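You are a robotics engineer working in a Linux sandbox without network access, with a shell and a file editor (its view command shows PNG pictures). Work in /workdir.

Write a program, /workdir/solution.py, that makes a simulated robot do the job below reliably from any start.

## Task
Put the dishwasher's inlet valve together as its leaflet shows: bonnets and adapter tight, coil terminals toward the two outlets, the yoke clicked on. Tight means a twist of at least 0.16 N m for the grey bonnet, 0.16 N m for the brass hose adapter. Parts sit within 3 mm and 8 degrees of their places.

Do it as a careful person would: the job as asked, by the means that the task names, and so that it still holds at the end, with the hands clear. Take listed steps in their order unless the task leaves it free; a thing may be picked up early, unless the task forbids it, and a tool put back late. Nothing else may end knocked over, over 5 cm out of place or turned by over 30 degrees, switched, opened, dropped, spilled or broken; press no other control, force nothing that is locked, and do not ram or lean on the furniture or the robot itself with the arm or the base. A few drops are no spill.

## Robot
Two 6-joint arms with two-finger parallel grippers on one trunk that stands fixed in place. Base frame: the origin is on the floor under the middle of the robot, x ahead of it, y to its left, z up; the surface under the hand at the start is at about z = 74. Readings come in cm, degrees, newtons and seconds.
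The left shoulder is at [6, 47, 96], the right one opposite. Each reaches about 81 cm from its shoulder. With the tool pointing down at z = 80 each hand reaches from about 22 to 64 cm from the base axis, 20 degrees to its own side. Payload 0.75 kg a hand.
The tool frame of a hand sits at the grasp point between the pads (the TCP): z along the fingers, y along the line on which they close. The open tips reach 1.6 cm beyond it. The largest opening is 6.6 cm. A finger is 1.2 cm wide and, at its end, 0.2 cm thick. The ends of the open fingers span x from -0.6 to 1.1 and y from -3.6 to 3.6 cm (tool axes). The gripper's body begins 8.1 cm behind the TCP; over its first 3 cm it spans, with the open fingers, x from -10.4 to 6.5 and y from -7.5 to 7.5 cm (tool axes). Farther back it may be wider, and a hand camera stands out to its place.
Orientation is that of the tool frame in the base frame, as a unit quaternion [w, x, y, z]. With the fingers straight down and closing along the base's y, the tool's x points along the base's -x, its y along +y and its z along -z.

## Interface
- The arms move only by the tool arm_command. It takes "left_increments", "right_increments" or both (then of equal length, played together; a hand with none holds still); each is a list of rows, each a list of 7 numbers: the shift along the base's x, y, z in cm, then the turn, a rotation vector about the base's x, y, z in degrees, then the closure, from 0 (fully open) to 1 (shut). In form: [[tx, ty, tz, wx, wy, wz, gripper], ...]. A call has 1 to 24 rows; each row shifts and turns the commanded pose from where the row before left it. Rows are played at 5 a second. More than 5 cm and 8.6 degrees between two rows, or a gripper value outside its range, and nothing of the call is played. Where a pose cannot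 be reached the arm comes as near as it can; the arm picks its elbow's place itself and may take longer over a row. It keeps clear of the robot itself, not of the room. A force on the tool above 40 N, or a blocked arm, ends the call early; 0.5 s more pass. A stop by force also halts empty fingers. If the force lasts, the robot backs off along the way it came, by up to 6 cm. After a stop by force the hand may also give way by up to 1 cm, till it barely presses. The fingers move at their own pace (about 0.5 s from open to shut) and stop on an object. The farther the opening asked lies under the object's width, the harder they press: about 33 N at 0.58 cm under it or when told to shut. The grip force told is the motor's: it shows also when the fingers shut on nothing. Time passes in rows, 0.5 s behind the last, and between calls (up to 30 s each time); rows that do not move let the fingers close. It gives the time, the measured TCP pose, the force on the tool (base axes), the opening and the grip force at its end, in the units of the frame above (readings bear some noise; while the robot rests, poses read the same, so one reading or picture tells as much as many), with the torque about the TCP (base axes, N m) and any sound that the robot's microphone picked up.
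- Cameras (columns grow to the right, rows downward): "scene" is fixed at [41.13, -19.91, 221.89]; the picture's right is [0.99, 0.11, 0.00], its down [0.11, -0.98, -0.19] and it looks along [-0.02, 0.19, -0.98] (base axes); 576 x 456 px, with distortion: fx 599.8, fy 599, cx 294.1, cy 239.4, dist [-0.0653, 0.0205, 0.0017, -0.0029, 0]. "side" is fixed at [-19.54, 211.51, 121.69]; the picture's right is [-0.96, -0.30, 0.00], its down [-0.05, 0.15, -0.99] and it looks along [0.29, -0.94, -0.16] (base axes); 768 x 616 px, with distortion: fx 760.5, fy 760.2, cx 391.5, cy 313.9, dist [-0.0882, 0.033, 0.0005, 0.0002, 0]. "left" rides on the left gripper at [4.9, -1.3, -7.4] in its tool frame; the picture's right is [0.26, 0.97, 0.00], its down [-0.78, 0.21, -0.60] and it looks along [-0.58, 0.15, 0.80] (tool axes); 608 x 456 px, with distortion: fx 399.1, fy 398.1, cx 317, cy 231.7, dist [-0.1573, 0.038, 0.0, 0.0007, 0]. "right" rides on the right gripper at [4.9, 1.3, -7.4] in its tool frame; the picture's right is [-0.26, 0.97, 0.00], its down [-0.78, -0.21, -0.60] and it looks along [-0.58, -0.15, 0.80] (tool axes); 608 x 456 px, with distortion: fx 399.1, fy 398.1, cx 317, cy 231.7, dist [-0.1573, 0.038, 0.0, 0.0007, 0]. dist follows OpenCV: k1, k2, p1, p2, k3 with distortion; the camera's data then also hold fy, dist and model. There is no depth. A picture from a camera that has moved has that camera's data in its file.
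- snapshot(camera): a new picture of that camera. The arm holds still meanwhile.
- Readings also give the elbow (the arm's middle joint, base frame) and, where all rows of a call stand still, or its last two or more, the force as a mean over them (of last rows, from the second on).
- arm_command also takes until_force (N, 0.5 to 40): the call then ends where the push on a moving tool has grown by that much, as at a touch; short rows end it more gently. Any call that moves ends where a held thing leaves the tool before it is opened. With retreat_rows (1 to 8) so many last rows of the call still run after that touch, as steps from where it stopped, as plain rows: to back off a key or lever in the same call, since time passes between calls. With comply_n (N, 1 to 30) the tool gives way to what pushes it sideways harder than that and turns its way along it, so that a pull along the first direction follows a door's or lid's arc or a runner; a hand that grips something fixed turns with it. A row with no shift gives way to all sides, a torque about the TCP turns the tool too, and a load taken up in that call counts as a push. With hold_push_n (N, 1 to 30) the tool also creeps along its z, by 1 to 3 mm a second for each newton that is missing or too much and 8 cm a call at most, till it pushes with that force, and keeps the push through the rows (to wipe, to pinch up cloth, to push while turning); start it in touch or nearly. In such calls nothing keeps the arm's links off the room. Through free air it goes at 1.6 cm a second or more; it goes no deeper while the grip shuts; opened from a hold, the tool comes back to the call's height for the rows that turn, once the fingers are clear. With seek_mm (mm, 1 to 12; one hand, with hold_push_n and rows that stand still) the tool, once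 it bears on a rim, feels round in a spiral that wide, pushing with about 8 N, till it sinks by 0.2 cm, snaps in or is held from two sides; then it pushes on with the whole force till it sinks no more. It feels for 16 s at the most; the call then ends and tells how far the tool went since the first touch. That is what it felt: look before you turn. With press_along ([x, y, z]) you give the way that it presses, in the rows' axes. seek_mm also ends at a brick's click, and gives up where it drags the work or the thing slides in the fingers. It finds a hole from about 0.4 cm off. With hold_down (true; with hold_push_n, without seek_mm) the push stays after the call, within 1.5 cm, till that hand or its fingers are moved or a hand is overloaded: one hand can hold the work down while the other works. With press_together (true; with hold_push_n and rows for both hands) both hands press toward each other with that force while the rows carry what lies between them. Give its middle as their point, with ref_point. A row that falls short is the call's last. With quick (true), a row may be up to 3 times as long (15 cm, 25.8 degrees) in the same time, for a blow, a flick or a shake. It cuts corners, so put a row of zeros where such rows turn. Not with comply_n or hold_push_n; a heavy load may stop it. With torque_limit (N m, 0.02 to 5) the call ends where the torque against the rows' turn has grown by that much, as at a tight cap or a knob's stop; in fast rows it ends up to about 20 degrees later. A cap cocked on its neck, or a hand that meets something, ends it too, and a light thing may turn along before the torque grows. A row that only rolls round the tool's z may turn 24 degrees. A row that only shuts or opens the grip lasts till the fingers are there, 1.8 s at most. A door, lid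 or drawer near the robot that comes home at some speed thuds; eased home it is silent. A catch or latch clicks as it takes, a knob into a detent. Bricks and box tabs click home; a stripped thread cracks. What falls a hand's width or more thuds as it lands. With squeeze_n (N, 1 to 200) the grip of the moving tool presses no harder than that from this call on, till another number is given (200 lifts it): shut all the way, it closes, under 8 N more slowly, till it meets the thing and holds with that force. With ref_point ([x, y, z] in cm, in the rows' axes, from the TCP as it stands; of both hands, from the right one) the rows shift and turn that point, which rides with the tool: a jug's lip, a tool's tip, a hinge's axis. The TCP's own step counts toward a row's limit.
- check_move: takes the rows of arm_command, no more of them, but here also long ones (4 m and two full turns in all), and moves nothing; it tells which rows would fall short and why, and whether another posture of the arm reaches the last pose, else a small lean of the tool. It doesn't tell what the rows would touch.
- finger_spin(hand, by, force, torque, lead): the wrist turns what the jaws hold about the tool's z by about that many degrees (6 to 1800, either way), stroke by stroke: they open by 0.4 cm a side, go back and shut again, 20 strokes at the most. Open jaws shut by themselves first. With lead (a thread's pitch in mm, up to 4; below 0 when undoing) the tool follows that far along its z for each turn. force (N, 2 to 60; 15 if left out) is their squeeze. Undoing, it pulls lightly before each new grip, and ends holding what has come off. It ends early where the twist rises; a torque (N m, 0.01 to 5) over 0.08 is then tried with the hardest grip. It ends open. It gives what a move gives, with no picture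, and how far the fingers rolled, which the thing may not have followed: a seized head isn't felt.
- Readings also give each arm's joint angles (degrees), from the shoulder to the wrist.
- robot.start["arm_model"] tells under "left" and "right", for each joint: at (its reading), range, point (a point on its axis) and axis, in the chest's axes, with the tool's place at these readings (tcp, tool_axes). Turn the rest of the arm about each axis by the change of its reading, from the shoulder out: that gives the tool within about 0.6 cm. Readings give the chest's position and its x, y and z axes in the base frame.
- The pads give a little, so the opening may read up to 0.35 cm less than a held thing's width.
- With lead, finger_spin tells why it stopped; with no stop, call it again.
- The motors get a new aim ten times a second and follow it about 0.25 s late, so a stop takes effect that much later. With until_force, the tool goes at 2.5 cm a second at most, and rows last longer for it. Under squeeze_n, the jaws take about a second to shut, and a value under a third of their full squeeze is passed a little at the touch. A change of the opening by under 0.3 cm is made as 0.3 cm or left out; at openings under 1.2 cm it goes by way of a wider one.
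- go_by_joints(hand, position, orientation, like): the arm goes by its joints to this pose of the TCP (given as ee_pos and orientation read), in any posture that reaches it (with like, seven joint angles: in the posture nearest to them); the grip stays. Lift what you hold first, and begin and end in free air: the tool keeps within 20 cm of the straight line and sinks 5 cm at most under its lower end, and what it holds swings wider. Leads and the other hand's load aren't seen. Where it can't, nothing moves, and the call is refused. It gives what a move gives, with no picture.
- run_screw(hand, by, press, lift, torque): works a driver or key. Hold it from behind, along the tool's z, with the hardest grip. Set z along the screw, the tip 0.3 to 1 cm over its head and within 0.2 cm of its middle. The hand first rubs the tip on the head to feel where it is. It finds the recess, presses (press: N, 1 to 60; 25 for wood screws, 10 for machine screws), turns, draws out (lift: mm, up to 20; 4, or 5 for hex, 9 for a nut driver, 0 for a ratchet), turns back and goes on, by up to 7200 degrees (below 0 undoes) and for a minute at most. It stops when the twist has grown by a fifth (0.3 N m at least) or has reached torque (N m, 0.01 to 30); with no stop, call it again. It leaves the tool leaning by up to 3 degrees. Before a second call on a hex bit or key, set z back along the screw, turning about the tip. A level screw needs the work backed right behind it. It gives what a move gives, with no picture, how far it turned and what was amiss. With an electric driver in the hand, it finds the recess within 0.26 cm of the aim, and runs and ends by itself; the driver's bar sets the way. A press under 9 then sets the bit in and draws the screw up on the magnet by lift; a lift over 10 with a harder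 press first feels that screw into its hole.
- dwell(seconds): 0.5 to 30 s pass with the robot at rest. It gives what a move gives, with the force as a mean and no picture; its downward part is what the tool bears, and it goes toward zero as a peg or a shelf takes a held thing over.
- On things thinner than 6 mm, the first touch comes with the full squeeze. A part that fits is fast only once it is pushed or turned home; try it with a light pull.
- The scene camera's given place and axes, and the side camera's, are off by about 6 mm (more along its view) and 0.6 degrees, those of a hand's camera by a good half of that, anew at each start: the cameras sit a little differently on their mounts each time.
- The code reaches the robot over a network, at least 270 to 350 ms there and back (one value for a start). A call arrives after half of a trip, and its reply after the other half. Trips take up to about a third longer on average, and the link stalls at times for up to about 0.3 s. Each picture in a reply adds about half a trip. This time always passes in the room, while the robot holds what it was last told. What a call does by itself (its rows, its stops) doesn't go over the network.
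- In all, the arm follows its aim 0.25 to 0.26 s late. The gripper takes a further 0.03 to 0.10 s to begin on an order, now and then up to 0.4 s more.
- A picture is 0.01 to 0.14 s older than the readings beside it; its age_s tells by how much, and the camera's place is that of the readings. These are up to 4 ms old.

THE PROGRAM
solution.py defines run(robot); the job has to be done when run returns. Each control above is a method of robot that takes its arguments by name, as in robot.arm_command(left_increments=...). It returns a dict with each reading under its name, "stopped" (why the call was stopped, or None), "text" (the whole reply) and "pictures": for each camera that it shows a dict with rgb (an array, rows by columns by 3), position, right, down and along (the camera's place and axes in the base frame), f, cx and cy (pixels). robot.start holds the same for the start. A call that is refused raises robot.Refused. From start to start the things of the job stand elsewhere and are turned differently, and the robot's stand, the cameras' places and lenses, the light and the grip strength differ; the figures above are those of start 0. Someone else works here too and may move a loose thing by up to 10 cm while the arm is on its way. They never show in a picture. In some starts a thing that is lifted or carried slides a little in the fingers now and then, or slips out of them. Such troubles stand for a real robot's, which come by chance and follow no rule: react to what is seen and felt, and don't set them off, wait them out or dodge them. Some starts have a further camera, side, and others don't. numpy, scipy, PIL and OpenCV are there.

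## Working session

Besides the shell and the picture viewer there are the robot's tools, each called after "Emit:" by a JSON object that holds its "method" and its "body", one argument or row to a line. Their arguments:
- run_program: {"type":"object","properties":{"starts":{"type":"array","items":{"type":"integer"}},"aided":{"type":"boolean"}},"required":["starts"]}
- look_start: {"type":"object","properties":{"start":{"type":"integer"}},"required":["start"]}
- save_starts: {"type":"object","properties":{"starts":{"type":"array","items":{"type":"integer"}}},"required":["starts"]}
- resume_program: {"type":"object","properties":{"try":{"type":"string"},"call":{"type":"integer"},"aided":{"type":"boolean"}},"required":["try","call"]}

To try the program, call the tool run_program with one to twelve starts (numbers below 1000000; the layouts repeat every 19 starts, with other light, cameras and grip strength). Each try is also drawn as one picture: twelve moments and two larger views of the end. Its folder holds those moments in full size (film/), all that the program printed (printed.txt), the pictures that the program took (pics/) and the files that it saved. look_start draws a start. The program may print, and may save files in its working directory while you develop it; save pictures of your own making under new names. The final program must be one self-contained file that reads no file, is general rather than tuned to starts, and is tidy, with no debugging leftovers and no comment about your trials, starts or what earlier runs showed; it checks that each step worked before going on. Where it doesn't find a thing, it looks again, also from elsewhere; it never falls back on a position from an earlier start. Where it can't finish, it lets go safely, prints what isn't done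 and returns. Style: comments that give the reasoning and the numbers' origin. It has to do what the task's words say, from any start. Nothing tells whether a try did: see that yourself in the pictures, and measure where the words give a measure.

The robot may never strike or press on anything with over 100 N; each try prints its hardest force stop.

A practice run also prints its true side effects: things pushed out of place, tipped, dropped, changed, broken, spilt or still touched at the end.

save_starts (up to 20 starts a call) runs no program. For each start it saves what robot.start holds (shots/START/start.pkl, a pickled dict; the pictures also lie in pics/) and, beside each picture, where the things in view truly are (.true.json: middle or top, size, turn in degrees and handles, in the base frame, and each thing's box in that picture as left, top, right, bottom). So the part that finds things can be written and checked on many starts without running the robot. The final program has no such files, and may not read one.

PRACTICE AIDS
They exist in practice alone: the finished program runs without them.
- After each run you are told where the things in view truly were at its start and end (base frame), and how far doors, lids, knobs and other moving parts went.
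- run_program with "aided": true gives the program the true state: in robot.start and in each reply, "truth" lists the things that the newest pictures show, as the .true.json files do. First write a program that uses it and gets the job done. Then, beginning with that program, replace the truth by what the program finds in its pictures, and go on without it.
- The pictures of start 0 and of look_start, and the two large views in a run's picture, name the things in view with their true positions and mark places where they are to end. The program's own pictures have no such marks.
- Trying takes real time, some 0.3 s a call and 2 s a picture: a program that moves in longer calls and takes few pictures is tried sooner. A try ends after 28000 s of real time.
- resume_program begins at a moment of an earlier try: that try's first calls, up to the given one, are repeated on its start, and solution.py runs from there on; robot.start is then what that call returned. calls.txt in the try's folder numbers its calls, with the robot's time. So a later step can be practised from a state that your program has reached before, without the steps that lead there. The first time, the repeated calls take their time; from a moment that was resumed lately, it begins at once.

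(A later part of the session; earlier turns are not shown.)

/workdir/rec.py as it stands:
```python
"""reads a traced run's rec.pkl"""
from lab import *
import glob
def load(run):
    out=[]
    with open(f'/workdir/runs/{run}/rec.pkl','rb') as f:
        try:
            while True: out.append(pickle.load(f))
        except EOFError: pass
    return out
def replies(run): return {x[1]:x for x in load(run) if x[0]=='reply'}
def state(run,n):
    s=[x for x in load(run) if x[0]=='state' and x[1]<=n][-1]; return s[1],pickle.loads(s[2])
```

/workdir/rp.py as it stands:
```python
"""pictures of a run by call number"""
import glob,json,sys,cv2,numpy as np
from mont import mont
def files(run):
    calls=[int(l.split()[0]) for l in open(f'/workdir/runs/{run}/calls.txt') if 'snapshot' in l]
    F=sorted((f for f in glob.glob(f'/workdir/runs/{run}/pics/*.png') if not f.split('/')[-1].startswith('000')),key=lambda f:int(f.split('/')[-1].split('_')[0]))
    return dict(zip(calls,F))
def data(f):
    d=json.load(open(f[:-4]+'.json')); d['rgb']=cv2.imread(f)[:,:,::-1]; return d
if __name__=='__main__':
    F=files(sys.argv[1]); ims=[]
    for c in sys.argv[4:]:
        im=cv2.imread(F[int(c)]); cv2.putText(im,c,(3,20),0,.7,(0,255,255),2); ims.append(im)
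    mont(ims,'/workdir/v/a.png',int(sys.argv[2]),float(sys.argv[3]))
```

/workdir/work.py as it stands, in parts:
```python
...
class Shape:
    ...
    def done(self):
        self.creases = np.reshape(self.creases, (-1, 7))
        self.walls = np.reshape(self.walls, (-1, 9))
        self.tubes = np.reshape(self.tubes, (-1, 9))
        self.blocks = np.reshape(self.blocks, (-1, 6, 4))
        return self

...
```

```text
truly, parts that move: brown starter box inner wall turns from 90 (shut) to 0 (open) degrees: 0 at the start, 0 to 0 on the way, 0 at the end; brown starter box wall top turns from 90 (shut) to 0 (open) degrees: -0 at the start, -0 to -0 on the way, -0 at the end; brown starter box front wall turns from 90 (shut) to 0 (open) degrees: -0 at the start, -0 to -0 on the way, -0 at the end; brown starter box right side turns from 90 (shut) to 0 (open) degrees: 0 at the start, 0 to 0 on the way, -0 at the end; brown starter box right back ear turns from 90 (shut) to 0 (open) degrees: 0 at the start, 0 to 0 on the way, 0 at the end; brown starter box right front ear turns from 90 (shut) to 0 (open) degrees: -0 at the start, -0 to -0 on the way, 0 at the end; brown starter box left front ear turns from 90 (shut) to 0 (open) degrees: -0 at the start, -0 to -0 on the way, 0 at the end
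[128] Setback: the fingers didn't close squarely on the restrictor.
[172] Setback: the strainer slipped out of the fingers.
[408] Setback: the diaphragm slipped out of the fingers.
[428] Setback: the fingers didn't close squarely on the diaphragm.
[442] Setback: the diaphragm isn't where it should be.
[575] Setback: the right hand met something as it took aim.
[774] Setback: the bonnet slipped out of the fingers.
[842] Setback: the bonnet isn't where it should be.
[962] Setback: the bonnet is nowhere to be seen.
[1082] Setback: the bonnet is nowhere to be seen.
[1208] Setback: the bonnet is nowhere to be seen.
[1337] Setback: the bonnet is nowhere to be seen.
[1473] Setback: the bonnet is nowhere to be seen.
[1606] Setback: the bonnet is nowhere to be seen.
[1736] Setback: the bonnet is nowhere to be seen.
[1858] Setback: the bonnet is nowhere to be seen.
[1987] Setback: the bonnet is nowhere to be seen.
[2124] Setback: the bonnet is nowhere to be seen.
[2126] Not done: bonnet, blue coil, orange coil, yoke
calls 2126 pics 749 t 5989.1 cpu 444 MB 306

start 35: the program ran to its end; ended at 6770 s after 2250 calls; force stops 0; side effects: none; picture: runs/044_start35/film.png
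truly, at the start (base frame, cm): inlet valve body middle [29.5, 11.3, 76.5], turned 32.0 degrees; red diaphragm middle [22.8, 26.2, 74.8], turned -38.0 degrees; steel plunger middle [33.9, 29.6, 76.0], turned 22.0 degrees; blue coil middle [37.5, -12.8, 75.5], turned -42.0 degrees; red diaphragm middle [52.2, 23.2, 74.8], turned -180.0 degrees; steel plunger middle [44.1, 32.0, 76.0], turned 134.0 degrees; orange coil middle [30.4, -4.2, 75.5], turned 8.0 degrees; green flow restrictor middle [45.6, -7.9, 74.6], turned -54.0 degrees; yellow strainer middle [28.3, 25.2, 75.0], turned 144.0 degrees; grey bonnet middle [42.7, 12.8, 75.7], turned 96.0 degrees; grey bonnet middle [59.1, 34.5, 75.6], turned 6.0 degrees; black yoke middle [52.1, 13.6, 75.0], turned -96.0 degrees; brass hose adapter middle [45.3, 1.0, 75.9], turned 85.0 degrees; plunger block middle [42.9, 22.1, 74.8], turned -70.0 degrees; brown starter box inner wall middle [36.1, -26.8, 74.1], turned to 0.0 degrees (shut 90.0, open 0.0); brown starter box wall top middle [36.1, -29.3, 74.1], turned to -0.0 degrees (shut 90.0, open 0.0)
truly, at the end (base frame, cm): inlet valve body middle [29.5, 11.3, 76.5], turned 32.0 degrees; red diaphragm middle [22.8, 26.2, 74.8], turned -38.0 degrees; steel plunger middle [33.9, 29.6, 76.0], turned 22.0 degrees; blue coil middle [37.5, -12.8, 75.5], turned -42.0 degrees; red diaphragm middle [52.2, 23.2, 74.8], turned -180.0 degrees; steel plunger middle [44.1, 32.0, 76.0], turned 134.0 degrees; orange coil middle [30.4, -4.2, 75.5], turned 8.0 degrees; green flow restrictor middle [45.6, -7.9, 74.6], turned -54.0 degrees; yellow strainer middle [28.3, 25.2, 75.0], turned 144.0 degrees; grey bonnet middle [42.7, 12.8, 75.7], turned 96.0 degrees; grey bonnet middle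 [59.1, 34.5, 75.6], turned 6.0 degrees; black yoke middle [52.1, 13.6, 75.0], turned -96.0 degrees; brass hose adapter middle [45.3, 1.0, 75.9], turned 85.0 degrees; brown starter box right back ear middle [24.7, -50.7, 74.1], turned to 0.0 degrees (shut 90.0, open 0.0); brown starter box back wall middle [36.1, -50.7, 74.1], turned to -0.0 degrees (shut 90.0, open 0.0); brown starter box right side middle [24.7, -41.3, 74.1], turned to 0.0 degrees (shut 90.0, open 0.0)
truly, parts that move: brown starter box inner wall turns from 90 (shut) to 0 (open) degrees: 0 at the start, 0 to 0 on the way, 0 at the end; brown starter box wall top turns from 90 (shut) to 0 (open) degrees: -0 at the start, -0 to -0 on the way, -0 at the end; brown starter box front wall turns from 90 (shut) to 0 (open) degrees: -0 at the start, -0 to -0 on the way, -0 at the end; brown starter box back wall turns from 90 (shut) to 0 (open) degrees: -0 at the start, -0 to -0 on the way, -0 at the end; brown starter box right back ear turns from 90 (shut) to 0 (open) degrees: 0 at the start, 0 to 0 on the way, 0 at the end; brown starter box right front ear turns from 90 (shut) to 0 (open) degrees: -0 at the start, -0 to -0 on the way, -0 at the end; brown starter box left front ear turns from 90 (shut) to 0 (open) degrees: -0 at the start, -0 to -0 on the way, -0 at the end; brown starter box right lid wing turns from 90 (shut) to 0 (open) degrees: 0 at the start, 0 to 0 on the way, 0 at the end
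[692] Setback: the restrictor is nowhere to be seen.
[844] Setback: the restrictor is nowhere to be seen.
[992] Setback: the restrictor is nowhere to be seen.
[1132] Setback: the restrictor is nowhere to be seen.
[1185] Setback: the left arm was stopped (out of reach).
[1346] Setback: the restrictor is nowhere to be seen.
[1498] Setback: the restrictor is nowhere to be seen.
[1642] Setback: the restrictor is nowhere to be seen.
[1790] Setback: the restrictor is nowhere to be seen.
[1943] Setback: the restrictor is nowhere to be seen.
[2097] Setback: the restrictor is nowhere to be seen.
[2249] Setback: the restrictor is nowhere to be seen.
[2250] Not done: restrictor, strainer, adapter, diaphragm, diaphragm, plunger, plunger, bonnet, bonnet, blue coil, orange coil, yoke
calls 2250 pics 734 t 6769.9 cpu 254 MB 305

start 36: the program ran to its end; ended at 2506 s after 842 calls; force stops 0; side effects: none; picture: runs/044_start36/film.png
truly, at the start (base frame, cm): inlet valve body middle [38.5, 0.6, 76.5], turned -134.0 degrees; red diaphragm middle [30.6, 16.9, 74.8], turned 17.0 degrees; steel plunger middle [48.9, 22.2, 76.0], turned 10.0 degrees; blue coil middle [30.9, -30.4, 75.5], turned 166.0 degrees; red diaphragm middle [58.6, 16.8, 74.8], turned -55.0 degrees; steel plunger middle [47.8, 14.9, 76.0], turned 74.0 degrees; orange coil middle [36.9, -15.0, 75.5], turned 138.0 degrees; green flow restrictor middle [47.2, -10.9, 74.6], turned -18.0 degrees; yellow strainer middle [55.3, -13.3, 75.0], turned 75.0 degrees; grey bonnet middle [52.8, 5.2, 75.7], turned -80.0 degrees; grey bonnet middle [52.0, -2.6, 75.7], turned -159.0 degrees; black yoke middle [55.9, -19.0, 75.0], turned -179.0 degrees; brass hose adapter middle [54.6, -24.1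, 75.9], turned 96.0 degrees; plunger block middle [42.4, 15.2, 74.8], turned -94.0 degrees; brown starter box inner wall middle [41.1, -36.8, 74.1], turned to 0.0 degrees (shut 90.0, open 0.0); brown starter box wall top middle [41.1, -39.3, 74.1], turned to -0.0 degrees (shut 90.0, open 0.0)
truly, at the end (base frame, cm): inlet valve body middle [34.2, -3.5, 76.5], turned -92.0 degrees; red diaphragm middle [33.0, -0.4, 77.6], turned 8.0 degrees; steel plunger middle [32.7, -6.5, 79.6], turned 51.0 degrees; blue coil middle [30.9, -30.4, 75.5], turned 166.0 degrees; red diaphragm middle [32.8, -6.5, 77.6], turned 176.0 degrees; steel plunger middle [33.0, -0.4, 79.6], turned 41.0 degrees; orange coil middle [39.2, -21.8, 75.5], turned 134.0 degrees; green flow restrictor middle [38.3, -3.6, 77.2], turned -4.0 degrees; yellow strainer middle [38.3, -3.6, 78.9], turned 105.0 degrees; grey bonnet middle [52.8, 5.2, 75.7], turned -80.0 degrees; grey bonnet middle [34.9, -4.9, 77.0], turned 10.0 degrees; black yoke middle [55.9, -19.0, 75.0], turned -179.0 degrees; brass hose adapter middle [38.3, -3.6, 79.9], turned -84.0 degrees; brown starter box right side middle [29.6, -51.3, 74.2], turned to -0.0 degrees (shut 90.0, open 0.0); brown starter box right front ear middle [29.5, -41.7, 74.2], turned to 0.0 degrees (shut 90.0, open 0.0); brown starter box middle [41.0, -51.2, 74.2], turned -179.0 degrees
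truly, parts that move: brown starter box inner wall turns from 90 (shut) to 0 (open) degrees: 0 at the start, 0 to 0.2 on the way, 0.2 at the end; brown starter box wall top turns from 90 (shut) to 0 (open) degrees: -0 at the start, -0.1 to -0 on the way, -0.1 at the end; brown starter box front wall turns from 90 (shut) to 0 (open) degrees: -0 at the start, -0 to -0 on the way, -0 at the end; brown starter box right side turns from 90 (shut) to 0 (open) degrees: 0 at the start, 0 to 0 on the way, -0 at the end; brown starter box right front ear turns from 90 (shut) to 0 (open) degrees: -0 at the start, -0 to -0 on the way, 0 at the end; brown starter box left front ear turns from 90 (shut) to 0 (open) degrees: -0 at the start, -0 to -0 on the way, -0 at the end
[345] Setback: the diaphragm slipped out of the fingers.
[431] Setback: the right hand met something as it took aim.
[435] Setback: the right hand would come down on the table.
[449] Setback: the right hand met something as it took aim.
[464] Setback: the fingers didn't close squarely on the plunger.
[576] Setback: the plunger isn't where it should be.
[684] Setback: the plunger isn't where it should be.
[701] Setback: the plunger isn't where it should be.
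[806] Setback: the bonnet slipped out of the fingers.
[841] Setback: no hand can take the next part.
[841] Setback: no hand can take the next part.
[841] Setback: no hand can take the next part.
[841] Setback: no hand can take the next part.
[841] Setback: no hand can take the next part.
[841] Setback: no hand can take the next part.
[841] Setback: no hand can take the next part.
[841] Setback: no hand can take the next part.
[841] Setback: no hand can take the next part.
[841] Setback: no hand can take the next part.
[841] Setback: no hand can take the next part.
[842] Not done: bonnet, bonnet, blue coil, orange coil, yoke
calls 842 pics 232 t 2505.8 cpu 159 MB 300

start 37: the program ran to its end; ended at 3139 s after 1067 calls; force stops 0; side effects: none; picture: runs/044_start37/film.png
truly, at the start (base frame, cm): inlet valve body middle [45.2, 14.0, 76.5], turned -90.0 degrees; red diaphragm middle [53.0, 36.2, 74.8], turned -5.0 degrees; steel plunger middle [29.9, 31.7, 76.0], turned 168.0 degrees; blue coil middle [41.3, -2.6, 75.5], turned 100.0 degrees; red diaphragm middle [34.7, 10.6, 74.8], turned -118.0 degrees; steel plunger middle [45.7, 23.5, 76.0], turned -141.0 degrees; orange coil middle [28.4, 18.3, 75.5], turned 159.0 degrees; green flow restrictor middle [53.3, -7.3, 74.6], turned -69.0 degrees; yellow strainer middle [27.8, 9.0, 75.0], turned -100.0 degrees; grey bonnet middle [58.4, 14.6, 75.7], turned 37.0 degrees; grey bonnet middle [51.2, 25.9, 75.7], turned 120.0 degrees; black yoke middle [32.6, -8.4, 75.0], turned 54.0 degrees; brass hose adapter middle [33.5, -16.8, 75.9], turned 170.0 degrees; plunger block middle [42.5, 31.5, 74.8], turned -95.0 degrees; brown starter box inner wall middle [41.1, -21.8, 74.1], turned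 to 0.0 degrees (shut 90.0, open 0.0); brown starter box right front ear middle [29.7, -26.7, 74.1], turned to -0.0 degrees (shut 90.0, open 0.0)
truly, at the end (base frame, cm): inlet valve body middle [44.8, 14.9, 76.5], turned -93.0 degrees; red diaphragm middle [43.3, 12.0, 77.6], turned -56.0 degrees; steel plunger middle [43.3, 11.9, 79.6], turned 138.0 degrees; blue coil middle [42.9, 18.0, 80.1], turned -93.0 degrees; red diaphragm middle [43.6, 17.9, 77.6], turned -106.0 degrees; steel plunger middle [43.6, 17.9, 79.6], turned -178.0 degrees; orange coil middle [42.6, 12.0, 80.1], turned -92.0 degrees; green flow restrictor middle [48.9, 14.7, 77.2], turned -16.0 degrees; yellow strainer middle [48.9, 14.6, 78.9], turned 65.0 degrees; grey bonnet middle [43.3, 11.9, 79.6], turned -55.0 degrees; grey bonnet middle [43.6, 17.9, 79.6], turned -164.0 degrees; black yoke middle [43.5, 14.9, 82.6], turned 87.0 degrees; brass hose adapter middle [48.9, 14.6, 79.9], turned -19.0 degrees; brown starter box right lid wing middle [30.7, -54.9, 74.1], turned to 0.0 degrees (shut 90.0, open 0.0); brown starter box right back ear middle [29.7, -45.7, 74.1], turned to 0.0 degrees (shut 90.0, open 0.0); brown starter box lid middle [41.1, -54.7, 74.1], turned to -0.0 degrees (shut 90.0, open 0.0)
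truly, parts that move: brown starter box inner wall turns from 90 (shut) to 0 (open) degrees: 0 at the start, 0 to 0 on the way, 0 at the end; brown starter box right front ear turns from 90 (shut) to 0 (open) degrees: -0 at the start, -0 to -0 on the way, -0 at the end; brown starter box right back ear turns from 90 (shut) to 0 (open) degrees: 0 at the start, 0 to 0 on the way, 0 at the end; brown starter box right lid wing turns from 90 (shut) to 0 (open) degrees: 0 at the start, 0 to 0 on the way, 0 at the end; brown starter box back wall turns from 90 (shut) to 0 (open) degrees: -0 at the start, -0 to -0 on the way, -0 at the end; brown starter box wall top turns from 90 (shut) to 0 (open) degrees: -0 at the start, -0 to -0 on the way, -0 at the end; brown starter box right side turns from 90 (shut) to 0 (open) degrees: 0 at the start, 0 to 0 on the way, 0 at the end; brown starter box front wall turns from 90 (shut) to 0 (open) degrees: -0 at the start, -0 to -0 on the way, -0 at the end
[154] Setback: the restrictor slipped out of the fingers.
[219] Setback: the strainer slipped out of the fingers.
[747] Setback: the bonnet slipped out of the fingers.
[860] Setback: the bonnet isn't where it should be.
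[976] Setback: the yoke slipped out of the fingers.
[1067] The valve is put together.
calls 1067 pics 269 t 3139.2 cpu 125 MB 302

start 38: the program ran to its end; ended at 2521 s after 838 calls; force stops 0; side effects: none; picture: runs/044_start38/film.png
truly, at the start (base frame, cm): inlet valve body middle [40.6, 12.3, 76.5], turned -89.0 degrees; red diaphragm middle [31.3, 17.3, 74.8], turned 175.0 degrees; steel plunger middle [28.5, 31.7, 76.0], turned 86.0 degrees; blue coil middle [35.7, -5.3, 75.5], turned -98.0 degrees; red diaphragm middle [24.3, 15.8, 74.8], turned 96.0 degrees; steel plunger middle [29.3, -5.3, 76.0], turned 122.0 degrees; orange coil middle [44.0, 23.2, 75.5], turned -178.0 degrees; green flow restrictor middle [50.4, 14.1, 74.6], turned -44.0 degrees; yellow strainer middle [53.4, 3.7, 75.0], turned 19.0 degrees; grey bonnet middle [55.0, 20.3, 75.7], turned -84.0 degrees; grey bonnet middle [50.5, 29.5, 75.7], turned 150.0 degrees; black yoke middle [44.6, -14.8, 75.0], turned -29.0 degrees; brass hose adapter middle [28.1, 4.6, 75.9], turned 35.0 degrees; brown starter box inner wall middle [36.1, -26.8, 74.1], turned to 0.0 degrees (shut 90.0, open 0.0); brown starter box wall top middle [36.1, -29.3, 74.1], turned to -0.0 degrees (shut 90.0, open 0.0); plunger block middle [37.5, 28.8, 74.8], turned -95.0 degrees
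truly, at the end (base frame, cm): inlet valve body middle [41.5, 12.5, 76.5], turned -93.0 degrees; red diaphragm middle [40.3, 15.5, 77.6], turned 169.0 degrees; steel plunger middle [40.3, 15.6, 79.6], turned 64.0 degrees; blue coil middle [39.5, 15.7, 80.1], turned -100.0 degrees; red diaphragm middle [40.0, 9.6, 77.6], turned -16.0 degrees; steel plunger middle [40.0, 9.6, 79.6], turned 159.0 degrees; orange coil middle [61.9, 27.7, 75.8], turned -132.0 degrees; green flow restrictor middle [45.6, 12.3, 77.2], turned -61.0 degrees; yellow strainer middle [45.5, 12.3, 78.9], turned 11.0 degrees; grey bonnet middle [40.0, 9.6, 79.6], turned -160.0 degrees; grey bonnet middle [40.3, 15.6, 79.6], turned -145.0 degrees; black yoke middle [44.6, -14.8, 75.0], turned -29.0 degrees; brass hose adapter middle [45.5, 12.3, 79.9], turned -174.0 degrees; brown starter box back wall middle [36.1, -50.8, 74.1], turned to -0.0 degrees (shut 90.0, open 0.0); brown starter box right back ear middle [24.7, -50.7, 74.1], turned to 0.0 degrees (shut 90.0, open 0.0); brown starter box middle [36.1, -41.3, 74.1], turned -180.0 degrees
truly, parts that move: brown starter box inner wall turns from 90 (shut) to 0 (open) degrees: 0 at the start, 0 to 0 on the way, 0 at the end; brown starter box wall top turns from 90 (shut) to 0 (open) degrees: -0 at the start, -0 to -0 on the way, -0 at the end; brown starter box right front ear turns from 90 (shut) to 0 (open) degrees: -0 at the start, -0 to -0 on the way, -0 at the end; brown starter box back wall turns from 90 (shut) to 0 (open) degrees: -0 at the start, -0 to -0 on the way, -0 at the end; brown starter box right back ear turns from 90 (shut) to 0 (open) degrees: 0 at the start, 0 to 0 on the way, 0 at the end; brown starter box front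 wall turns from 90 (shut) to 0 (open) degrees: -0 at the start, -0 to -0 on the way, -0 at the end; brown starter box left front ear turns from 90 (shut) to 0 (open) degrees: -0 at the start, -0 to -0 on the way, -0 at the end
[330] Setback: the diaphragm slipped out of the fingers.
[398] Setback: the diaphragm didn't enter its seat.
[502] Setback: the bonnet slipped out of the fingers.
[811] Setback: the orange coil slipped out of the fingers.
[837] Setback: no hand can take the next part.
[837] Setback: no hand can take the next part.
[837] Setback: no hand can take the next part.
[837] Setback: no hand can take the next part.
[837] Setback: no hand can take the next part.
[837] Setback: no hand can take the next part.
[837] Setback: no hand can take the next part.
[837] Setback: no hand can take the next part.
[837] Setback: no hand can take the next part.
[837] Setback: no hand can take the next part.
[837] Setback: no hand can take the next part.
[838] Not done: orange coil, yoke
calls 838 pics 201 t 2520.5 cpu 96 MB 297

start 39: the program ran to its end; ended at 4918 s after 1671 calls; force stops 0; side effects: none; picture: runs/044_start39/film.png
truly, at the start (base frame, cm): inlet valve body middle [45.2, 4.0, 76.5], turned -90.0 degrees; red diaphragm middle [36.8, 15.9, 74.8], turned 122.0 degrees; steel plunger middle [47.2, 28.6, 76.0], turned -24.0 degrees; blue coil middle [50.6, -23.0, 75.5], turned -48.0 degrees; red diaphragm middle [56.0, -0.2, 74.8], turned -59.0 degrees; steel plunger middle [41.3, 15.7, 76.0], turned 27.0 degrees; orange coil middle [40.8, -8.3, 75.5], turned 179.0 degrees; green flow restrictor middle [55.1, 7.6, 74.6], turned 70.0 degrees; yellow strainer middle [48.8, 13.6, 75.0], turned 41.0 degrees; grey bonnet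 middle [48.8, -10.3, 75.7], turned 103.0 degrees; grey bonnet middle [28.7, 12.7, 75.7], turned 83.0 degrees; black yoke middle [32.2, -7.9, 75.0], turned -32.0 degrees; brass hose adapter middle [55.4, -13.6, 75.9], turned 1.0 degrees; brown starter box inner wall middle [41.1, -31.8, 74.1], turned to 0.0 degrees (shut 90.0, open 0.0); brown starter box wall top middle [41.1, -34.3, 74.1], turned to -0.0 degrees (shut 90.0, open 0.0); plunger block middle [50.5, 21.9, 74.8], turned -64.0 degrees
truly, at the end (base frame, cm): inlet valve body middle [33.3, 5.4, 76.5], turned -91.0 degrees; red diaphragm middle [32.0, 8.4, 77.6], turned 136.0 degrees; steel plunger middle [14.7, 16.2, 5.2], turned -85.0 degrees; blue coil middle [50.6, -23.0, 75.5], turned -48.0 degrees; red diaphragm middle [32.0, 2.5, 77.6], turned 30.0 degrees; steel plunger middle [32.0, 8.4, 79.6], turned 3.0 degrees; orange coil middle [40.8, -8.3, 75.5], turned 179.0 degrees; green flow restrictor middle [37.3, 5.3, 77.2], turned 59.0 degrees; yellow strainer middle [37.4, 5.3, 78.9], turned 145.0 degrees; grey bonnet middle [48.8, -10.3, 75.7], turned 103.0 degrees; grey bonnet middle [39.3, 20.5, 77.0], turned -159.0 degrees; black yoke middle [47.2, 11.8, 75.0], turned -133.0 degrees; brass hose adapter middle [37.4, 5.3, 79.9], turned 175.0 degrees; brown starter box right side middle [29.7, -46.3, 74.1], turned to 0.0 degrees (shut 90.0, open 0.0); brown starter box right back ear middle [29.7, -55.7, 74.1], turned to 0.0 degrees (shut 90.0, open 0.0); brown starter box middle [41.1, -46.3, 74.1], turned -180.0 degrees
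truly, parts that move: brown starter box inner wall turns from 90 (shut) to 0 (open) degrees: 0 at the start, 0 to 0 on the way, 0 at the end; brown starter box wall top turns from 90 (shut) to 0 (open) degrees: -0 at the start, -0 to -0 on the way, -0 at the end; brown starter box front wall turns from 90 (shut) to 0 (open) degrees: -0 at the start, -0 to -0 on the way, -0 at the end; brown starter box right side turns from 90 (shut) to 0 (open) degrees: 0 at the start, 0 to 0 on the way, 0 at the end; brown starter box right back ear turns from 90 (shut) to 0 (open) degrees: 0 at the start, 0 to 0 on the way, 0 at the end; brown starter box right front ear turns from 90 (shut) to 0 (open) degrees: -0 at the start, -0 to -0 on the way, -0 at the end; brown starter box left front ear turns from 90 (shut) to 0 (open) degrees: -0 at the start, -0 to -0 on the way, -0 at the end; brown starter box back wall turns from 90 (shut) to 0 (open) degrees: -0 at the start, -0 to -0 on the way, -0 at the end
[199] Setback: the strainer slipped out of the fingers.
[317] Setback: the adapter slipped out of the fingers.
[504] Setback: the plunger slipped out of the fingers.
[713] Setback: the plunger is nowhere to be seen.
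[884] Setback: the plunger is nowhere to be seen.
[947] Setback: the left arm was stopped (out of reach).
[1151] Setback: the plunger is nowhere to be seen.
[1210] Setback: the left arm was stopped (out of reach).
[1395] Setback: the plunger is nowhere to be seen.
[1558] Setback: the plunger is nowhere to be seen.
[1670] Setback: no hand can take the next part.
[1670] Setback: no hand can take the next part.
[1670] Setback: no hand can take the next part.
[1670] Setback: no hand can take the next part.
[1670] Setback: no hand can take the next part.
[1671] Not done: plunger, bonnet, bonnet, blue coil, orange coil, yoke
calls 1671 pics 569 t 4917.8 cpu 423 MB 306

start 40: the program ran to its end; ended at 3273 s after 1108 calls; force stops 0; side effects: none; picture: runs/044_start40/film.png
truly, at the start (base frame, cm): inlet valve body middle [50.3, 14.9, 76.5], turned 78.0 degrees; red diaphragm middle [38.6, 20.5, 74.8], turned -162.0 degrees; steel plunger middle [61.0, 28.5, 76.0], turned -94.0 degrees; blue coil middle [34.4, 13.6, 75.5], turned -118.0 degrees; red diaphragm middle [36.6, 37.5, 74.8], turned 154.0 degrees; steel plunger middle [49.6, 37.3, 76.0], turned 98.0 degrees; orange coil middle [55.7, -0.2, 75.5], turned -82.0 degrees; green flow restrictor middle [62.2, 3.9, 74.6], turned -119.0 degrees; yellow strainer middle [29.5, -13.1, 75.0], turned -140.0 degrees; grey bonnet middle [27.8, 37.9, 75.7], turned 166.0 degrees; grey bonnet middle [49.2, 31.1, 75.7], turned 98.0 degrees; black yoke middle [48.7, -0.2, 75.0], turned 105.0 degrees; brass hose adapter middle [28.0, -5.0, 75.9], turned 102.0 degrees; plunger block middle [43.6, 39.8, 74.8], turned -84.0 degrees; brown starter box inner wall middle [41.1, -16.8, 74.1], turned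 to 0.0 degrees (shut 90.0, open 0.0); brown starter box wall top middle [41.1, -19.3, 74.1], turned to -0.0 degrees (shut 90.0, open 0.0)
truly, at the end (base frame, cm): inlet valve body middle [47.4, 17.5, 76.5], turned 74.0 degrees; red diaphragm middle [47.9, 14.2, 77.6], turned -173.0 degrees; steel plunger middle [49.7, 20.0, 79.6], turned -79.0 degrees; blue coil middle [48.6, 14.1, 80.1], turned 75.0 degrees; red diaphragm middle [49.6, 20.0, 77.6], turned 140.0 degrees; steel plunger middle [47.9, 14.3, 79.6], turned 64.0 degrees; orange coil middle [50.3, 19.7, 80.1], turned 74.0 degrees; green flow restrictor middle [43.6, 18.7, 77.2], turned -26.0 degrees; yellow strainer middle [43.6, 18.7, 78.9], turned 67.0 degrees; grey bonnet middle [49.6, 20.0, 79.6], turned 137.0 degrees; grey bonnet middle [47.9, 14.2, 79.6], turned -180.0 degrees; black yoke middle [48.7, 17.1, 82.6], turned -106.0 degrees; brass hose adapter middle [43.5, 18.6, 79.9], turned -80.0 degrees; brown starter box right lid wing middle [30.7, -49.9, 74.1], turned to 0.0 degrees (shut 90.0, open 0.0); brown starter box right back ear middle [29.7, -40.7, 74.1], turned to 0.0 degrees (shut 90.0, open 0.0); brown starter box lid middle [41.1, -49.6, 74.1], turned to -0.0 degrees (shut 90.0, open 0.0)
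truly, parts that move: brown starter box inner wall turns from 90 (shut) to 0 (open) degrees: 0 at the start, 0 to 0 on the way, 0 at the end; brown starter box wall top turns from 90 (shut) to 0 (open) degrees: -0 at the start, -0 to -0 on the way, -0 at the end; brown starter box right lid wing turns from 90 (shut) to 0 (open) degrees: 0 at the start, 0 to 0 on the way, 0 at the end; brown starter box lid turns from 90 (shut) to 0 (open) degrees: -0 at the start, -0 to -0 on the way, -0 at the end; brown starter box right back ear turns from 90 (shut) to 0 (open) degrees: 0 at the start, 0 to 0 on the way, 0 at the end; brown starter box front wall turns from 90 (shut) to 0 (open) degrees: -0 at the start, -0 to -0 on the way, -0 at the end; brown starter box right front ear turns from 90 (shut) to 0 (open) degrees: -0 at the start, -0 to -0 on the way, -0 at the end; brown starter box right side turns from 90 (shut) to 0 (open) degrees: 0 at the start, 0 to 0 on the way, 0 at the end
[463] Setback: the fingers didn't close squarely on the bonnet.
[515] Setback: the bonnet slipped out of the fingers.
[673] Setback: the bonnet slipped out of the fingers.
[785] Setback: the blue coil slipped out of the fingers.
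[829] Setback: the left hand met something as it took aim.
[834] Setback: the left hand met something as it took aim.
[839] Setback: the left hand met something as it took aim.
[844] Setback: the left hand met something as it took aim.
[849] Setback: the left hand met something as it took aim.
[852] Setback: the blue coil slipped out of the fingers.
[976] Setback: the orange coil isn't where it should be.
[1026] Setback: the yoke slipped out of the fingers.
[1108] The valve is put together.
calls 1108 pics 271 t 3272.8 cpu 146 MB 299

start 41: the program ran to its end; ended at 1480 s after 497 calls; force stops 0; side effects: none; picture: runs/044_start41/film.png
truly, at the start (base frame, cm): inlet valve body middle [46.3, 6.8, 76.5], turned 89.0 degrees; red diaphragm middle [38.1, 23.7, 74.8], turned -150.0 degrees; steel plunger middle [63.4, 6.6, 76.0], turned 51.0 degrees; blue coil middle [40.4, -10.1, 75.5], turned 43.0 degrees; red diaphragm middle [33.6, 2.8, 74.8], turned 174.0 degrees; steel plunger middle [59.8, 5.7, 76.0], turned 88.0 degrees; orange coil middle [35.5, -19.3, 75.5], turned -175.0 degrees; green flow restrictor middle [50.0, -23.6, 74.6], turned -147.0 degrees; yellow strainer middle [53.5, -11.3, 75.0], turned 115.0 degrees; grey bonnet middle [59.4, 12.8, 75.7], turned -154.0 degrees; grey bonnet middle [57.3, 24.5, 75.7], turned -21.0 degrees; black yoke middle [57.8, -3.6, 75.0], turned 169.0 degrees; brass hose adapter middle [56.8, -18.9, 75.9], turned -20.0 degrees; plunger block middle [44.6, 19.8, 74.8], turned -89.0 degrees; brown starter box right front ear middle [34.7, -36.7, 74.1], turned to -0.0 degrees (shut 90.0, open 0.0); brown starter box inner wall middle [46.1, -31.8, 74.1], turned to 0.0 degrees (shut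 90.0, open 0.0)
truly, at the end (base frame, cm): inlet valve body middle [38.1, 8.5, 76.5], turned 76.0 degrees; red diaphragm middle [38.6, 5.2, 77.6], turned -165.0 degrees; steel plunger middle [63.4, 6.6, 76.0], turned 51.0 degrees; blue coil middle [40.4, -10.1, 75.5], turned 43.0 degrees; red diaphragm middle [40.1, 11.0, 77.6], turned -179.0 degrees; steel plunger middle [47.0, -4.9, 74.6], turned -38.0 degrees; orange coil middle [35.5, -19.3, 75.5], turned -175.0 degrees; green flow restrictor middle [34.2, 9.5, 77.2], turned 9.0 degrees; yellow strainer middle [34.2, 9.5, 78.9], turned 150.0 degrees; grey bonnet middle [59.4, 12.8, 75.7], turned -154.0 degrees; grey bonnet middle [57.3, 24.5, 75.7], turned -21.0 degrees; black yoke middle [57.8, -3.6, 75.0], turned 169.0 degrees; brass hose adapter middle [34.2, 9.5, 79.9], turned 159.0 degrees; brown starter box right side middle [34.7, -46.3, 74.1], turned to 0.0 degrees (shut 90.0, open 0.0); brown starter box right back ear middle [34.7, -55.7, 74.1], turned to 0.0 degrees (shut 90.0, open 0.0); brown starter box right front ear middle [34.7, -36.7, 74.1], turned to -0.0 degrees (shut 90.0, open 0.0)
truly, parts that move: brown starter box right front ear turns from 90 (shut) to 0 (open) degrees: -0 at the start, -0 to -0 on the way, -0 at the end; brown starter box inner wall turns from 90 (shut) to 0 (open) degrees: 0 at the start, 0 to 0 on the way, 0 at the end; brown starter box wall top turns from 90 (shut) to 0 (open) degrees: -0 at the start, -0 to -0 on the way, -0 at the end; brown starter box right side turns from 90 (shut) to 0 (open) degrees: 0 at the start, 0 to 0 on the way, 0 at the end; brown starter box right back ear turns from 90 (shut) to 0 (open) degrees: 0 at the start, 0 to 0 on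 the way, 0 at the end; brown starter box front wall turns from 90 (shut) to 0 (open) degrees: -0 at the start, -0 to -0 on the way, -0 at the end; brown starter box left front ear turns from 90 (shut) to 0 (open) degrees: -0 at the start, -0 to -0 on the way, -0 at the end
[173] Setback: the restrictor slipped out of the fingers.
[293] Setback: the adapter slipped out of the fingers.
[487] Setback: the plunger slipped out of the fingers.
[496] Setback: no hand can take the next part.
[496] Setback: no hand can take the next part.
[496] Setback: no hand can take the next part.
[496] Setback: no hand can take the next part.
[496] Setback: no hand can take the next part.
[496] Setback: no hand can take the next part.
[496] Setback: no hand can take the next part.
[496] Setback: no hand can take the next part.
[496] Setback: no hand can take the next part.
[496] Setback: no hand can take the next part.
[496] Setback: no hand can take the next part.
[497] Not done: plunger, plunger, bonnet, bonnet, blue coil, orange coil, yoke
calls 497 pics 127 t 1479.4 cpu 62 MB 297

start 42: the program ran to its end; ended at 7633 s after 2565 calls; force stops 0; side effects: bonnet0 on the floor; picture: runs/044_start42/film.png
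truly, at the start (base frame, cm): inlet valve body middle [52.7, 10.1, 76.5], turned -95.0 degrees; red diaphragm middle [51.7, 20.7, 74.8], turned 11.0 degrees; steel plunger middle [33.8, 28.2, 76.0], turned 27.0 degrees; blue coil middle [56.5, -15.6, 75.5], turned -25.0 degrees; red diaphragm middle [56.6, 28.9, 74.8], turned -91.0 degrees; steel plunger middle [39.8, 11.8, 76.0], turned 93.0 degrees; orange coil middle [39.3, 4.5, 75.5], turned -175.0 degrees; green flow restrictor middle [56.0, 21.2, 74.6], turned -123.0 degrees; yellow strainer middle [38.9, 20.8, 75.0], turned -61.0 degrees; grey bonnet middle [29.0, 3.2, 75.7], turned -85.0 degrees; grey bonnet middle [50.6, 29.9, 75.7], turned -18.0 degrees; black yoke middle [39.9, -12.7, 75.0], turned -143.0 degrees; brass hose adapter middle [48.9, -0.7, 75.9], turned 119.0 degrees; brown starter box inner wall middle [41.1, -26.8, 74.1], turned to 0.0 degrees (shut 90.0, open 0.0); brown starter box wall top middle [41.1, -29.3, 74.1], turned to -0.0 degrees (shut 90.0, open 0.0); brown starter box right front ear middle [29.7, -31.7, 74.1], turned to -0.0 degrees (shut 90.0, open 0.0)
truly, at the end (base frame, cm): inlet valve body middle [39.4, 12.5, 76.5], turned -81.0 degrees; red diaphragm middle [37.6, 15.3, 77.6], turned -13.0 degrees; steel plunger middle [37.6, 15.3, 79.6], turned 24.0 degrees; blue coil middle [56.5, -15.6, 75.5], turned -25.0 degrees; red diaphragm middle [38.6, 9.2, 77.6], turned -112.0 degrees; steel plunger middle [38.6, 9.2, 79.6], turned 32.0 degrees; orange coil middle [33.5, -2.8, 75.5], turned 31.0 degrees; green flow restrictor middle [43.4, 13.1, 77.2], turned -150.0 degrees; yellow strainer middle [43.4, 13.1, 78.9], turned -68.0 degrees; grey bonnet middle [15.3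, 13.8, 6.3], turned -48.0 degrees; grey bonnet middle [37.6, 15.2, 79.6], turned -64.0 degrees; black yoke middle [39.9, -12.7, 75.0], turned -143.0 degrees; brass hose adapter middle [43.4, 13.1, 79.9], turned -118.0 degrees; brown starter box right back ear middle [29.7, -50.7, 74.1], turned to 0.0 degrees (shut 90.0, open 0.0); brown starter box back wall middle [41.1, -50.8, 74.1], turned to -0.0 degrees (shut 90.0, open 0.0); brown starter box right side middle [29.7, -41.3, 74.1], turned to 0.0 degrees (shut 90.0, open 0.0)
truly, parts that move: brown starter box inner wall turns from 90 (shut) to 0 (open) degrees: 0 at the start, 0 to 0 on the way, 0 at the end; brown starter box wall top turns from 90 (shut) to 0 (open) degrees: -0 at the start, -0 to -0 on the way, -0 at the end; brown starter box right front ear turns from 90 (shut) to 0 (open) degrees: -0 at the start, -0 to -0 on the way, -0 at the end; brown starter box right back ear turns from 90 (shut) to 0 (open) degrees: 0 at the start, 0 to 0 on the way, 0 at the end; brown starter box back wall turns from 90 (shut) to 0 (open) degrees: -0 at the start, -0 to -0 on the way, -0 at the end; brown starter box right lid wing turns from 90 (shut) to 0 (open) degrees: 0 at the start, 0 to 0 on the way, 0 at the end; brown starter box front wall turns from 90 (shut) to 0 (open) degrees: -0 at the start, -0 to -0 on the way, -0 at the end; brown starter box left front ear turns from 90 (shut) to 0 (open) degrees: -0 at the start, -0 to -0 on the way, -0 at the end
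[118] Setback: the plunger slipped out of the fingers.
[279] Setback: the adapter isn't where it should be.
[503] Setback: the fingers didn't close squarely on the plunger.
[670] Setback: the bonnet slipped out of the fingers.
[968] Setback: the bonnet is nowhere to be seen.
[1113] Setback: the bonnet is nowhere to be seen.
[1281] Setback: the bonnet is nowhere to be seen.
[1432] Setback: the bonnet is nowhere to be seen.
[1590] Setback: the bonnet is nowhere to be seen.
[1745] Setback: the bonnet is nowhere to be seen.
[1922] Setback: the bonnet is nowhere to be seen.
[2069] Setback: the bonnet is nowhere to be seen.
[2238] Setback: the bonnet is nowhere to be seen.
[2405] Setback: the bonnet is nowhere to be seen.
[2565] Not done: bonnet, blue coil, orange coil, yoke
calls 2565 pics 851 t 7633.0 cpu 524 MB 310

start 43: the program ran to its end; ended at 3117 s after 1089 calls; force stops 0; side effects: none; picture: runs/044_start43/film.png
truly, at the start (base frame, cm): inlet valve body middle [40.2, 9.0, 76.5], turned -90.0 degrees; red diaphragm middle [51.8, -2.4, 74.8], turned -133.0 degrees; steel plunger middle [40.7, 18.1, 76.0], turned 82.0 degrees; blue coil middle [44.6, -14.3, 75.5], turned -74.0 degrees; red diaphragm middle [25.6, 10.4, 74.8], turned 74.0 degrees; steel plunger middle [30.4, -1.8, 76.0], turned 32.0 degrees; orange coil middle [50.4, 19.6, 75.5], turned 75.0 degrees; green flow restrictor middle [34.8, 20.5, 74.6], turned 121.0 degrees; yellow strainer middle [33.9, -10.5, 75.0], turned 36.0 degrees; grey bonnet middle [38.8, -2.8, 75.7], turned 0.0 degrees; grey bonnet middle [27.0, 16.4, 75.7], turned -60.0 degrees; black yoke middle [31.0, -16.7, 75.0], turned 167.0 degrees; brass hose adapter middle [27.7, 2.5, 75.9],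 turned -101.0 degrees; plunger block middle [43.1, 27.3, 74.8], turned -104.0 degrees; brown starter box inner wall middle [36.1, -26.8, 74.1], turned to 0.0 degrees (shut 90.0, open 0.0); brown starter box wall top middle [36.1, -29.3, 74.1], turned to -0.0 degrees (shut 90.0, open 0.0)
truly, at the end (base frame, cm): inlet valve body middle [40.4, 9.0, 76.5], turned -92.0 degrees; red diaphragm middle [51.8, -2.4, 74.8], turned -133.0 degrees; steel plunger middle [35.4, 23.8, 76.0], turned 75.0 degrees; blue coil middle [44.6, -14.3, 75.5], turned -74.0 degrees; red diaphragm middle [35.2, 10.4, 75.1], turned 88.0 degrees; steel plunger middle [31.4, -0.3, 76.0], turned 93.0 degrees; orange coil middle [50.4, 19.6, 75.5], turned 75.0 degrees; green flow restrictor middle [44.5, 8.9, 77.2], turned 109.0 degrees; yellow strainer middle [44.4, 8.9, 78.9], turned 54.0 degrees; grey bonnet middle [38.8, -2.6, 75.7], turned 24.0 degrees; grey bonnet middle [28.2, -4.2, 77.0], turned 70.0 degrees; black yoke middle [31.0, -16.7, 75.0], turned 167.0 degrees; brass hose adapter middle [44.4, 8.9, 79.9], turned -111.0 degrees; brown starter box back wall middle [36.1, -50.8, 74.1], turned to -0.0 degrees (shut 90.0, open 0.0); brown starter box right back ear middle [24.7, -50.7, 74.1], turned to 0.0 degrees (shut 90.0, open 0.0); brown starter box lid middle [36.1, -59.7, 74.1], turned to -0.0 degrees (shut 90.0, open 0.0)
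truly, parts that move: brown starter box inner wall turns from 90 (shut) to 0 (open) degrees: 0 at the start, 0 to 0 on the way, 0 at the end; brown starter box wall top turns from 90 (shut) to 0 (open) degrees: -0 at the start, -0 to -0 on the way, -0 at the end; brown starter box front wall turns from 90 (shut) to 0 (open) degrees: -0 at the start, -0 to -0 on the way, -0 at the end; brown starter box back wall turns from 90 (shut) to 0 (open) degrees: -0 at the start, -0 to -0 on the way, -0 at the end; brown starter box right back ear turns from 90 (shut) to 0 (open) degrees: 0 at the start, 0 to 0 on the way, 0 at the end; brown starter box right front ear turns from 90 (shut) to 0 (open) degrees: -0 at the start, -0 to -0 on the way, -0 at the end; brown starter box left front ear turns from 90 (shut) to 0 (open) degrees: -0 at the start, -0 to -0 on the way, -0 at the end; brown starter box left side turns from 90 (shut) to 0 (open) degrees: 0 at the start, 0 to 0 on the way, 0 at the end
[178] Setback: the adapter slipped out of the fingers.
[314] Setback: the diaphragm slipped out of the fingers.
[717] Setback: the plunger slipped out of the fingers.
[950] Setback: the plunger isn't where it should be.
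[1089] Not done: diaphragm, diaphragm, plunger, plunger, bonnet, bonnet, blue coil, orange coil, yoke
calls 1089 pics 282 t 3117.1 cpu 192 MB 291
```

```bash
cd /workdir
head -40 runs/044_start35/log.txt | cut -c1-200; ls runs/044_start35 | head -20
```

```text
 [68] calibrated [31.18 11.54 76.65] err[16.8  2.5  0. ] tilt 0/0 [-0.9  0.6 -0.1  4.8 -2.1  2.5] [-0.2  0.8 -0.1  1.   0.6 -7.7]
 [68] find orange coil False [40.    4.24 75.5 ] err[96.  84.5  0. ] tilt 0/0
 [68] find blue coil False [40.    4.24 75.5 ] err[ 25.  170.5   0. ] tilt 0/0
 [68] find adapter False [40.    5.   75.92] err[-53.  40.   0.] tilt 0/0
 [72] find strainer True [29.86 25.43 75.05] err[15.6  2.3  0.1] tilt 0/0
 [72] find restrictor False [40.    5.   74.69] err[-56.  129.    0.5] tilt 0/0
 [74] find diaphragm True [24.41 26.46 74.87] err[16.1  2.6 -0.1] tilt 0/0
 [76] find diaphragm True [53.86 23.54 74.86] err[16.6  3.4 -0.1] tilt 0/0
 [78] find plunger block True [44.58 22.41 74.83] err[16.8  3.1  0. ] tilt 0/0
 [80] find yoke True [53.73 13.86 74.95] err[16.3  2.6 -0. ] tilt 0/0
 [87] find bonnet True [44.17 12.81 75.78] err[14.6  0.5  0.6] tilt 107/107
 [93] find bonnet True [60.72 34.43 75.75] err[16.6 -0.3  1.3] tilt 107/107
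 [95] find plunger True [35.54 29.65 75.97] err[16.4  0.5 -0.3] tilt 0/0
 [104] find plunger True [ 67.36 -28.77  74.59] err[ 232.6 -607.7  -14.1] tilt 90/0
 [104] to relocate orange coil [40.    4.24 75.5 ]
  [163] valve body True s0.87v3.62 d [ 0. -0.  0.] err[17.   0.6  0. ] tilt 0/0
  [163] valve body True s0.89v3.71 d [ 0. -0.  0.] err[17.   0.6  0. ] tilt 0/0
  [163] valve body True s0.88v3.69 d [ 0. -0.  0.] err[17.   0.6  0. ] tilt 0/0
 [163] VALVE search orange coil False 0.0   true [ -7.45 -12.27   1.5 ] t0 y-24 body[29.5, 11.3] 32.0
 [242] relocated orange coil lost=True [40.    4.24 75.5 ] err[96.  84.5  0. ] tilt 0/0
 [242] to relocate blue coil [40.    4.24 75.5 ]
  [292] valve body True s0.87v3.60 d [-0. -0.  0.] err[17.   0.6  0. ] tilt 0/0
  [292] valve body True s0.90v3.72 d [0. 0. 0.] err[17.1  0.6  0. ] tilt 0/0
  [292] valve body True s0.87v3.70 d [-0.  0.  0.] err[17.   0.6  0. ] tilt 0/0
 [292] VALVE search blue coil False 0.0   true [ -5.99 -23.33   1.5 ] t0 y-74 body[29.5, 11.3] 32.0
 [383] relocated blue coil lost=True [40.    4.24 75.5 ] err[ 25.  170.5   0. ] tilt 0/0
 [383] to relocate adapter [40.    5.   75.92]
  [446] valve body True s0.89v3.60 d [ 0. -0. -0.] err[17.1  0.6  0. ] tilt 0/0
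  [446] valve body True s0.89v3.71 d [-0. -0.  0.] err[17.   0.6  0. ] tilt 0/0
  [446] valve body True s0.88v3.33 d [ 0. -0.  0.] err[17.   0.6  0. ] tilt 0/0
 [446] VALVE search adapter False 0.0   true [  7.94 -15.76   1.9 ] t0 y53 body[29.5, 11.3] 32.0
 [535] relocated adapter lost=True [40.    5.   75.92] err[-53.  40.   0.] tilt 0/0
 [535] to relocate restrictor [40.    5.   74.69]
  [597] valve body True s0.86v3.62 d [ 0.  0. -0.] err[17.1  0.6  0. ] tilt 0/0
  [597] valve body True s0.89v3.71 d [0. 0. 0.] err[17.1  0.6  0. ] tilt 0/0
  [597] valve body True s0.88v3.69 d [-0. -0. -0.] err[17.1  0.6  0. ] tilt 0/0
 [597] VALVE search restrictor False 0.0   true [  3.48 -23.46   0.6 ] t0 y-86 body[29.5, 11.3] 32.0
 [692] relocated restrictor lost=True [40.    5.   74.69] err[-56.  129.    0.5] tilt 0/0
!! [692] Setback: the restrictor is nowhere to be seen.
 [692] to relocate restrictor [40.    5.   74.69]
calls.txt
film
film.png
log.txt
pics
printed.txt
rec.pkl
solution.py
```

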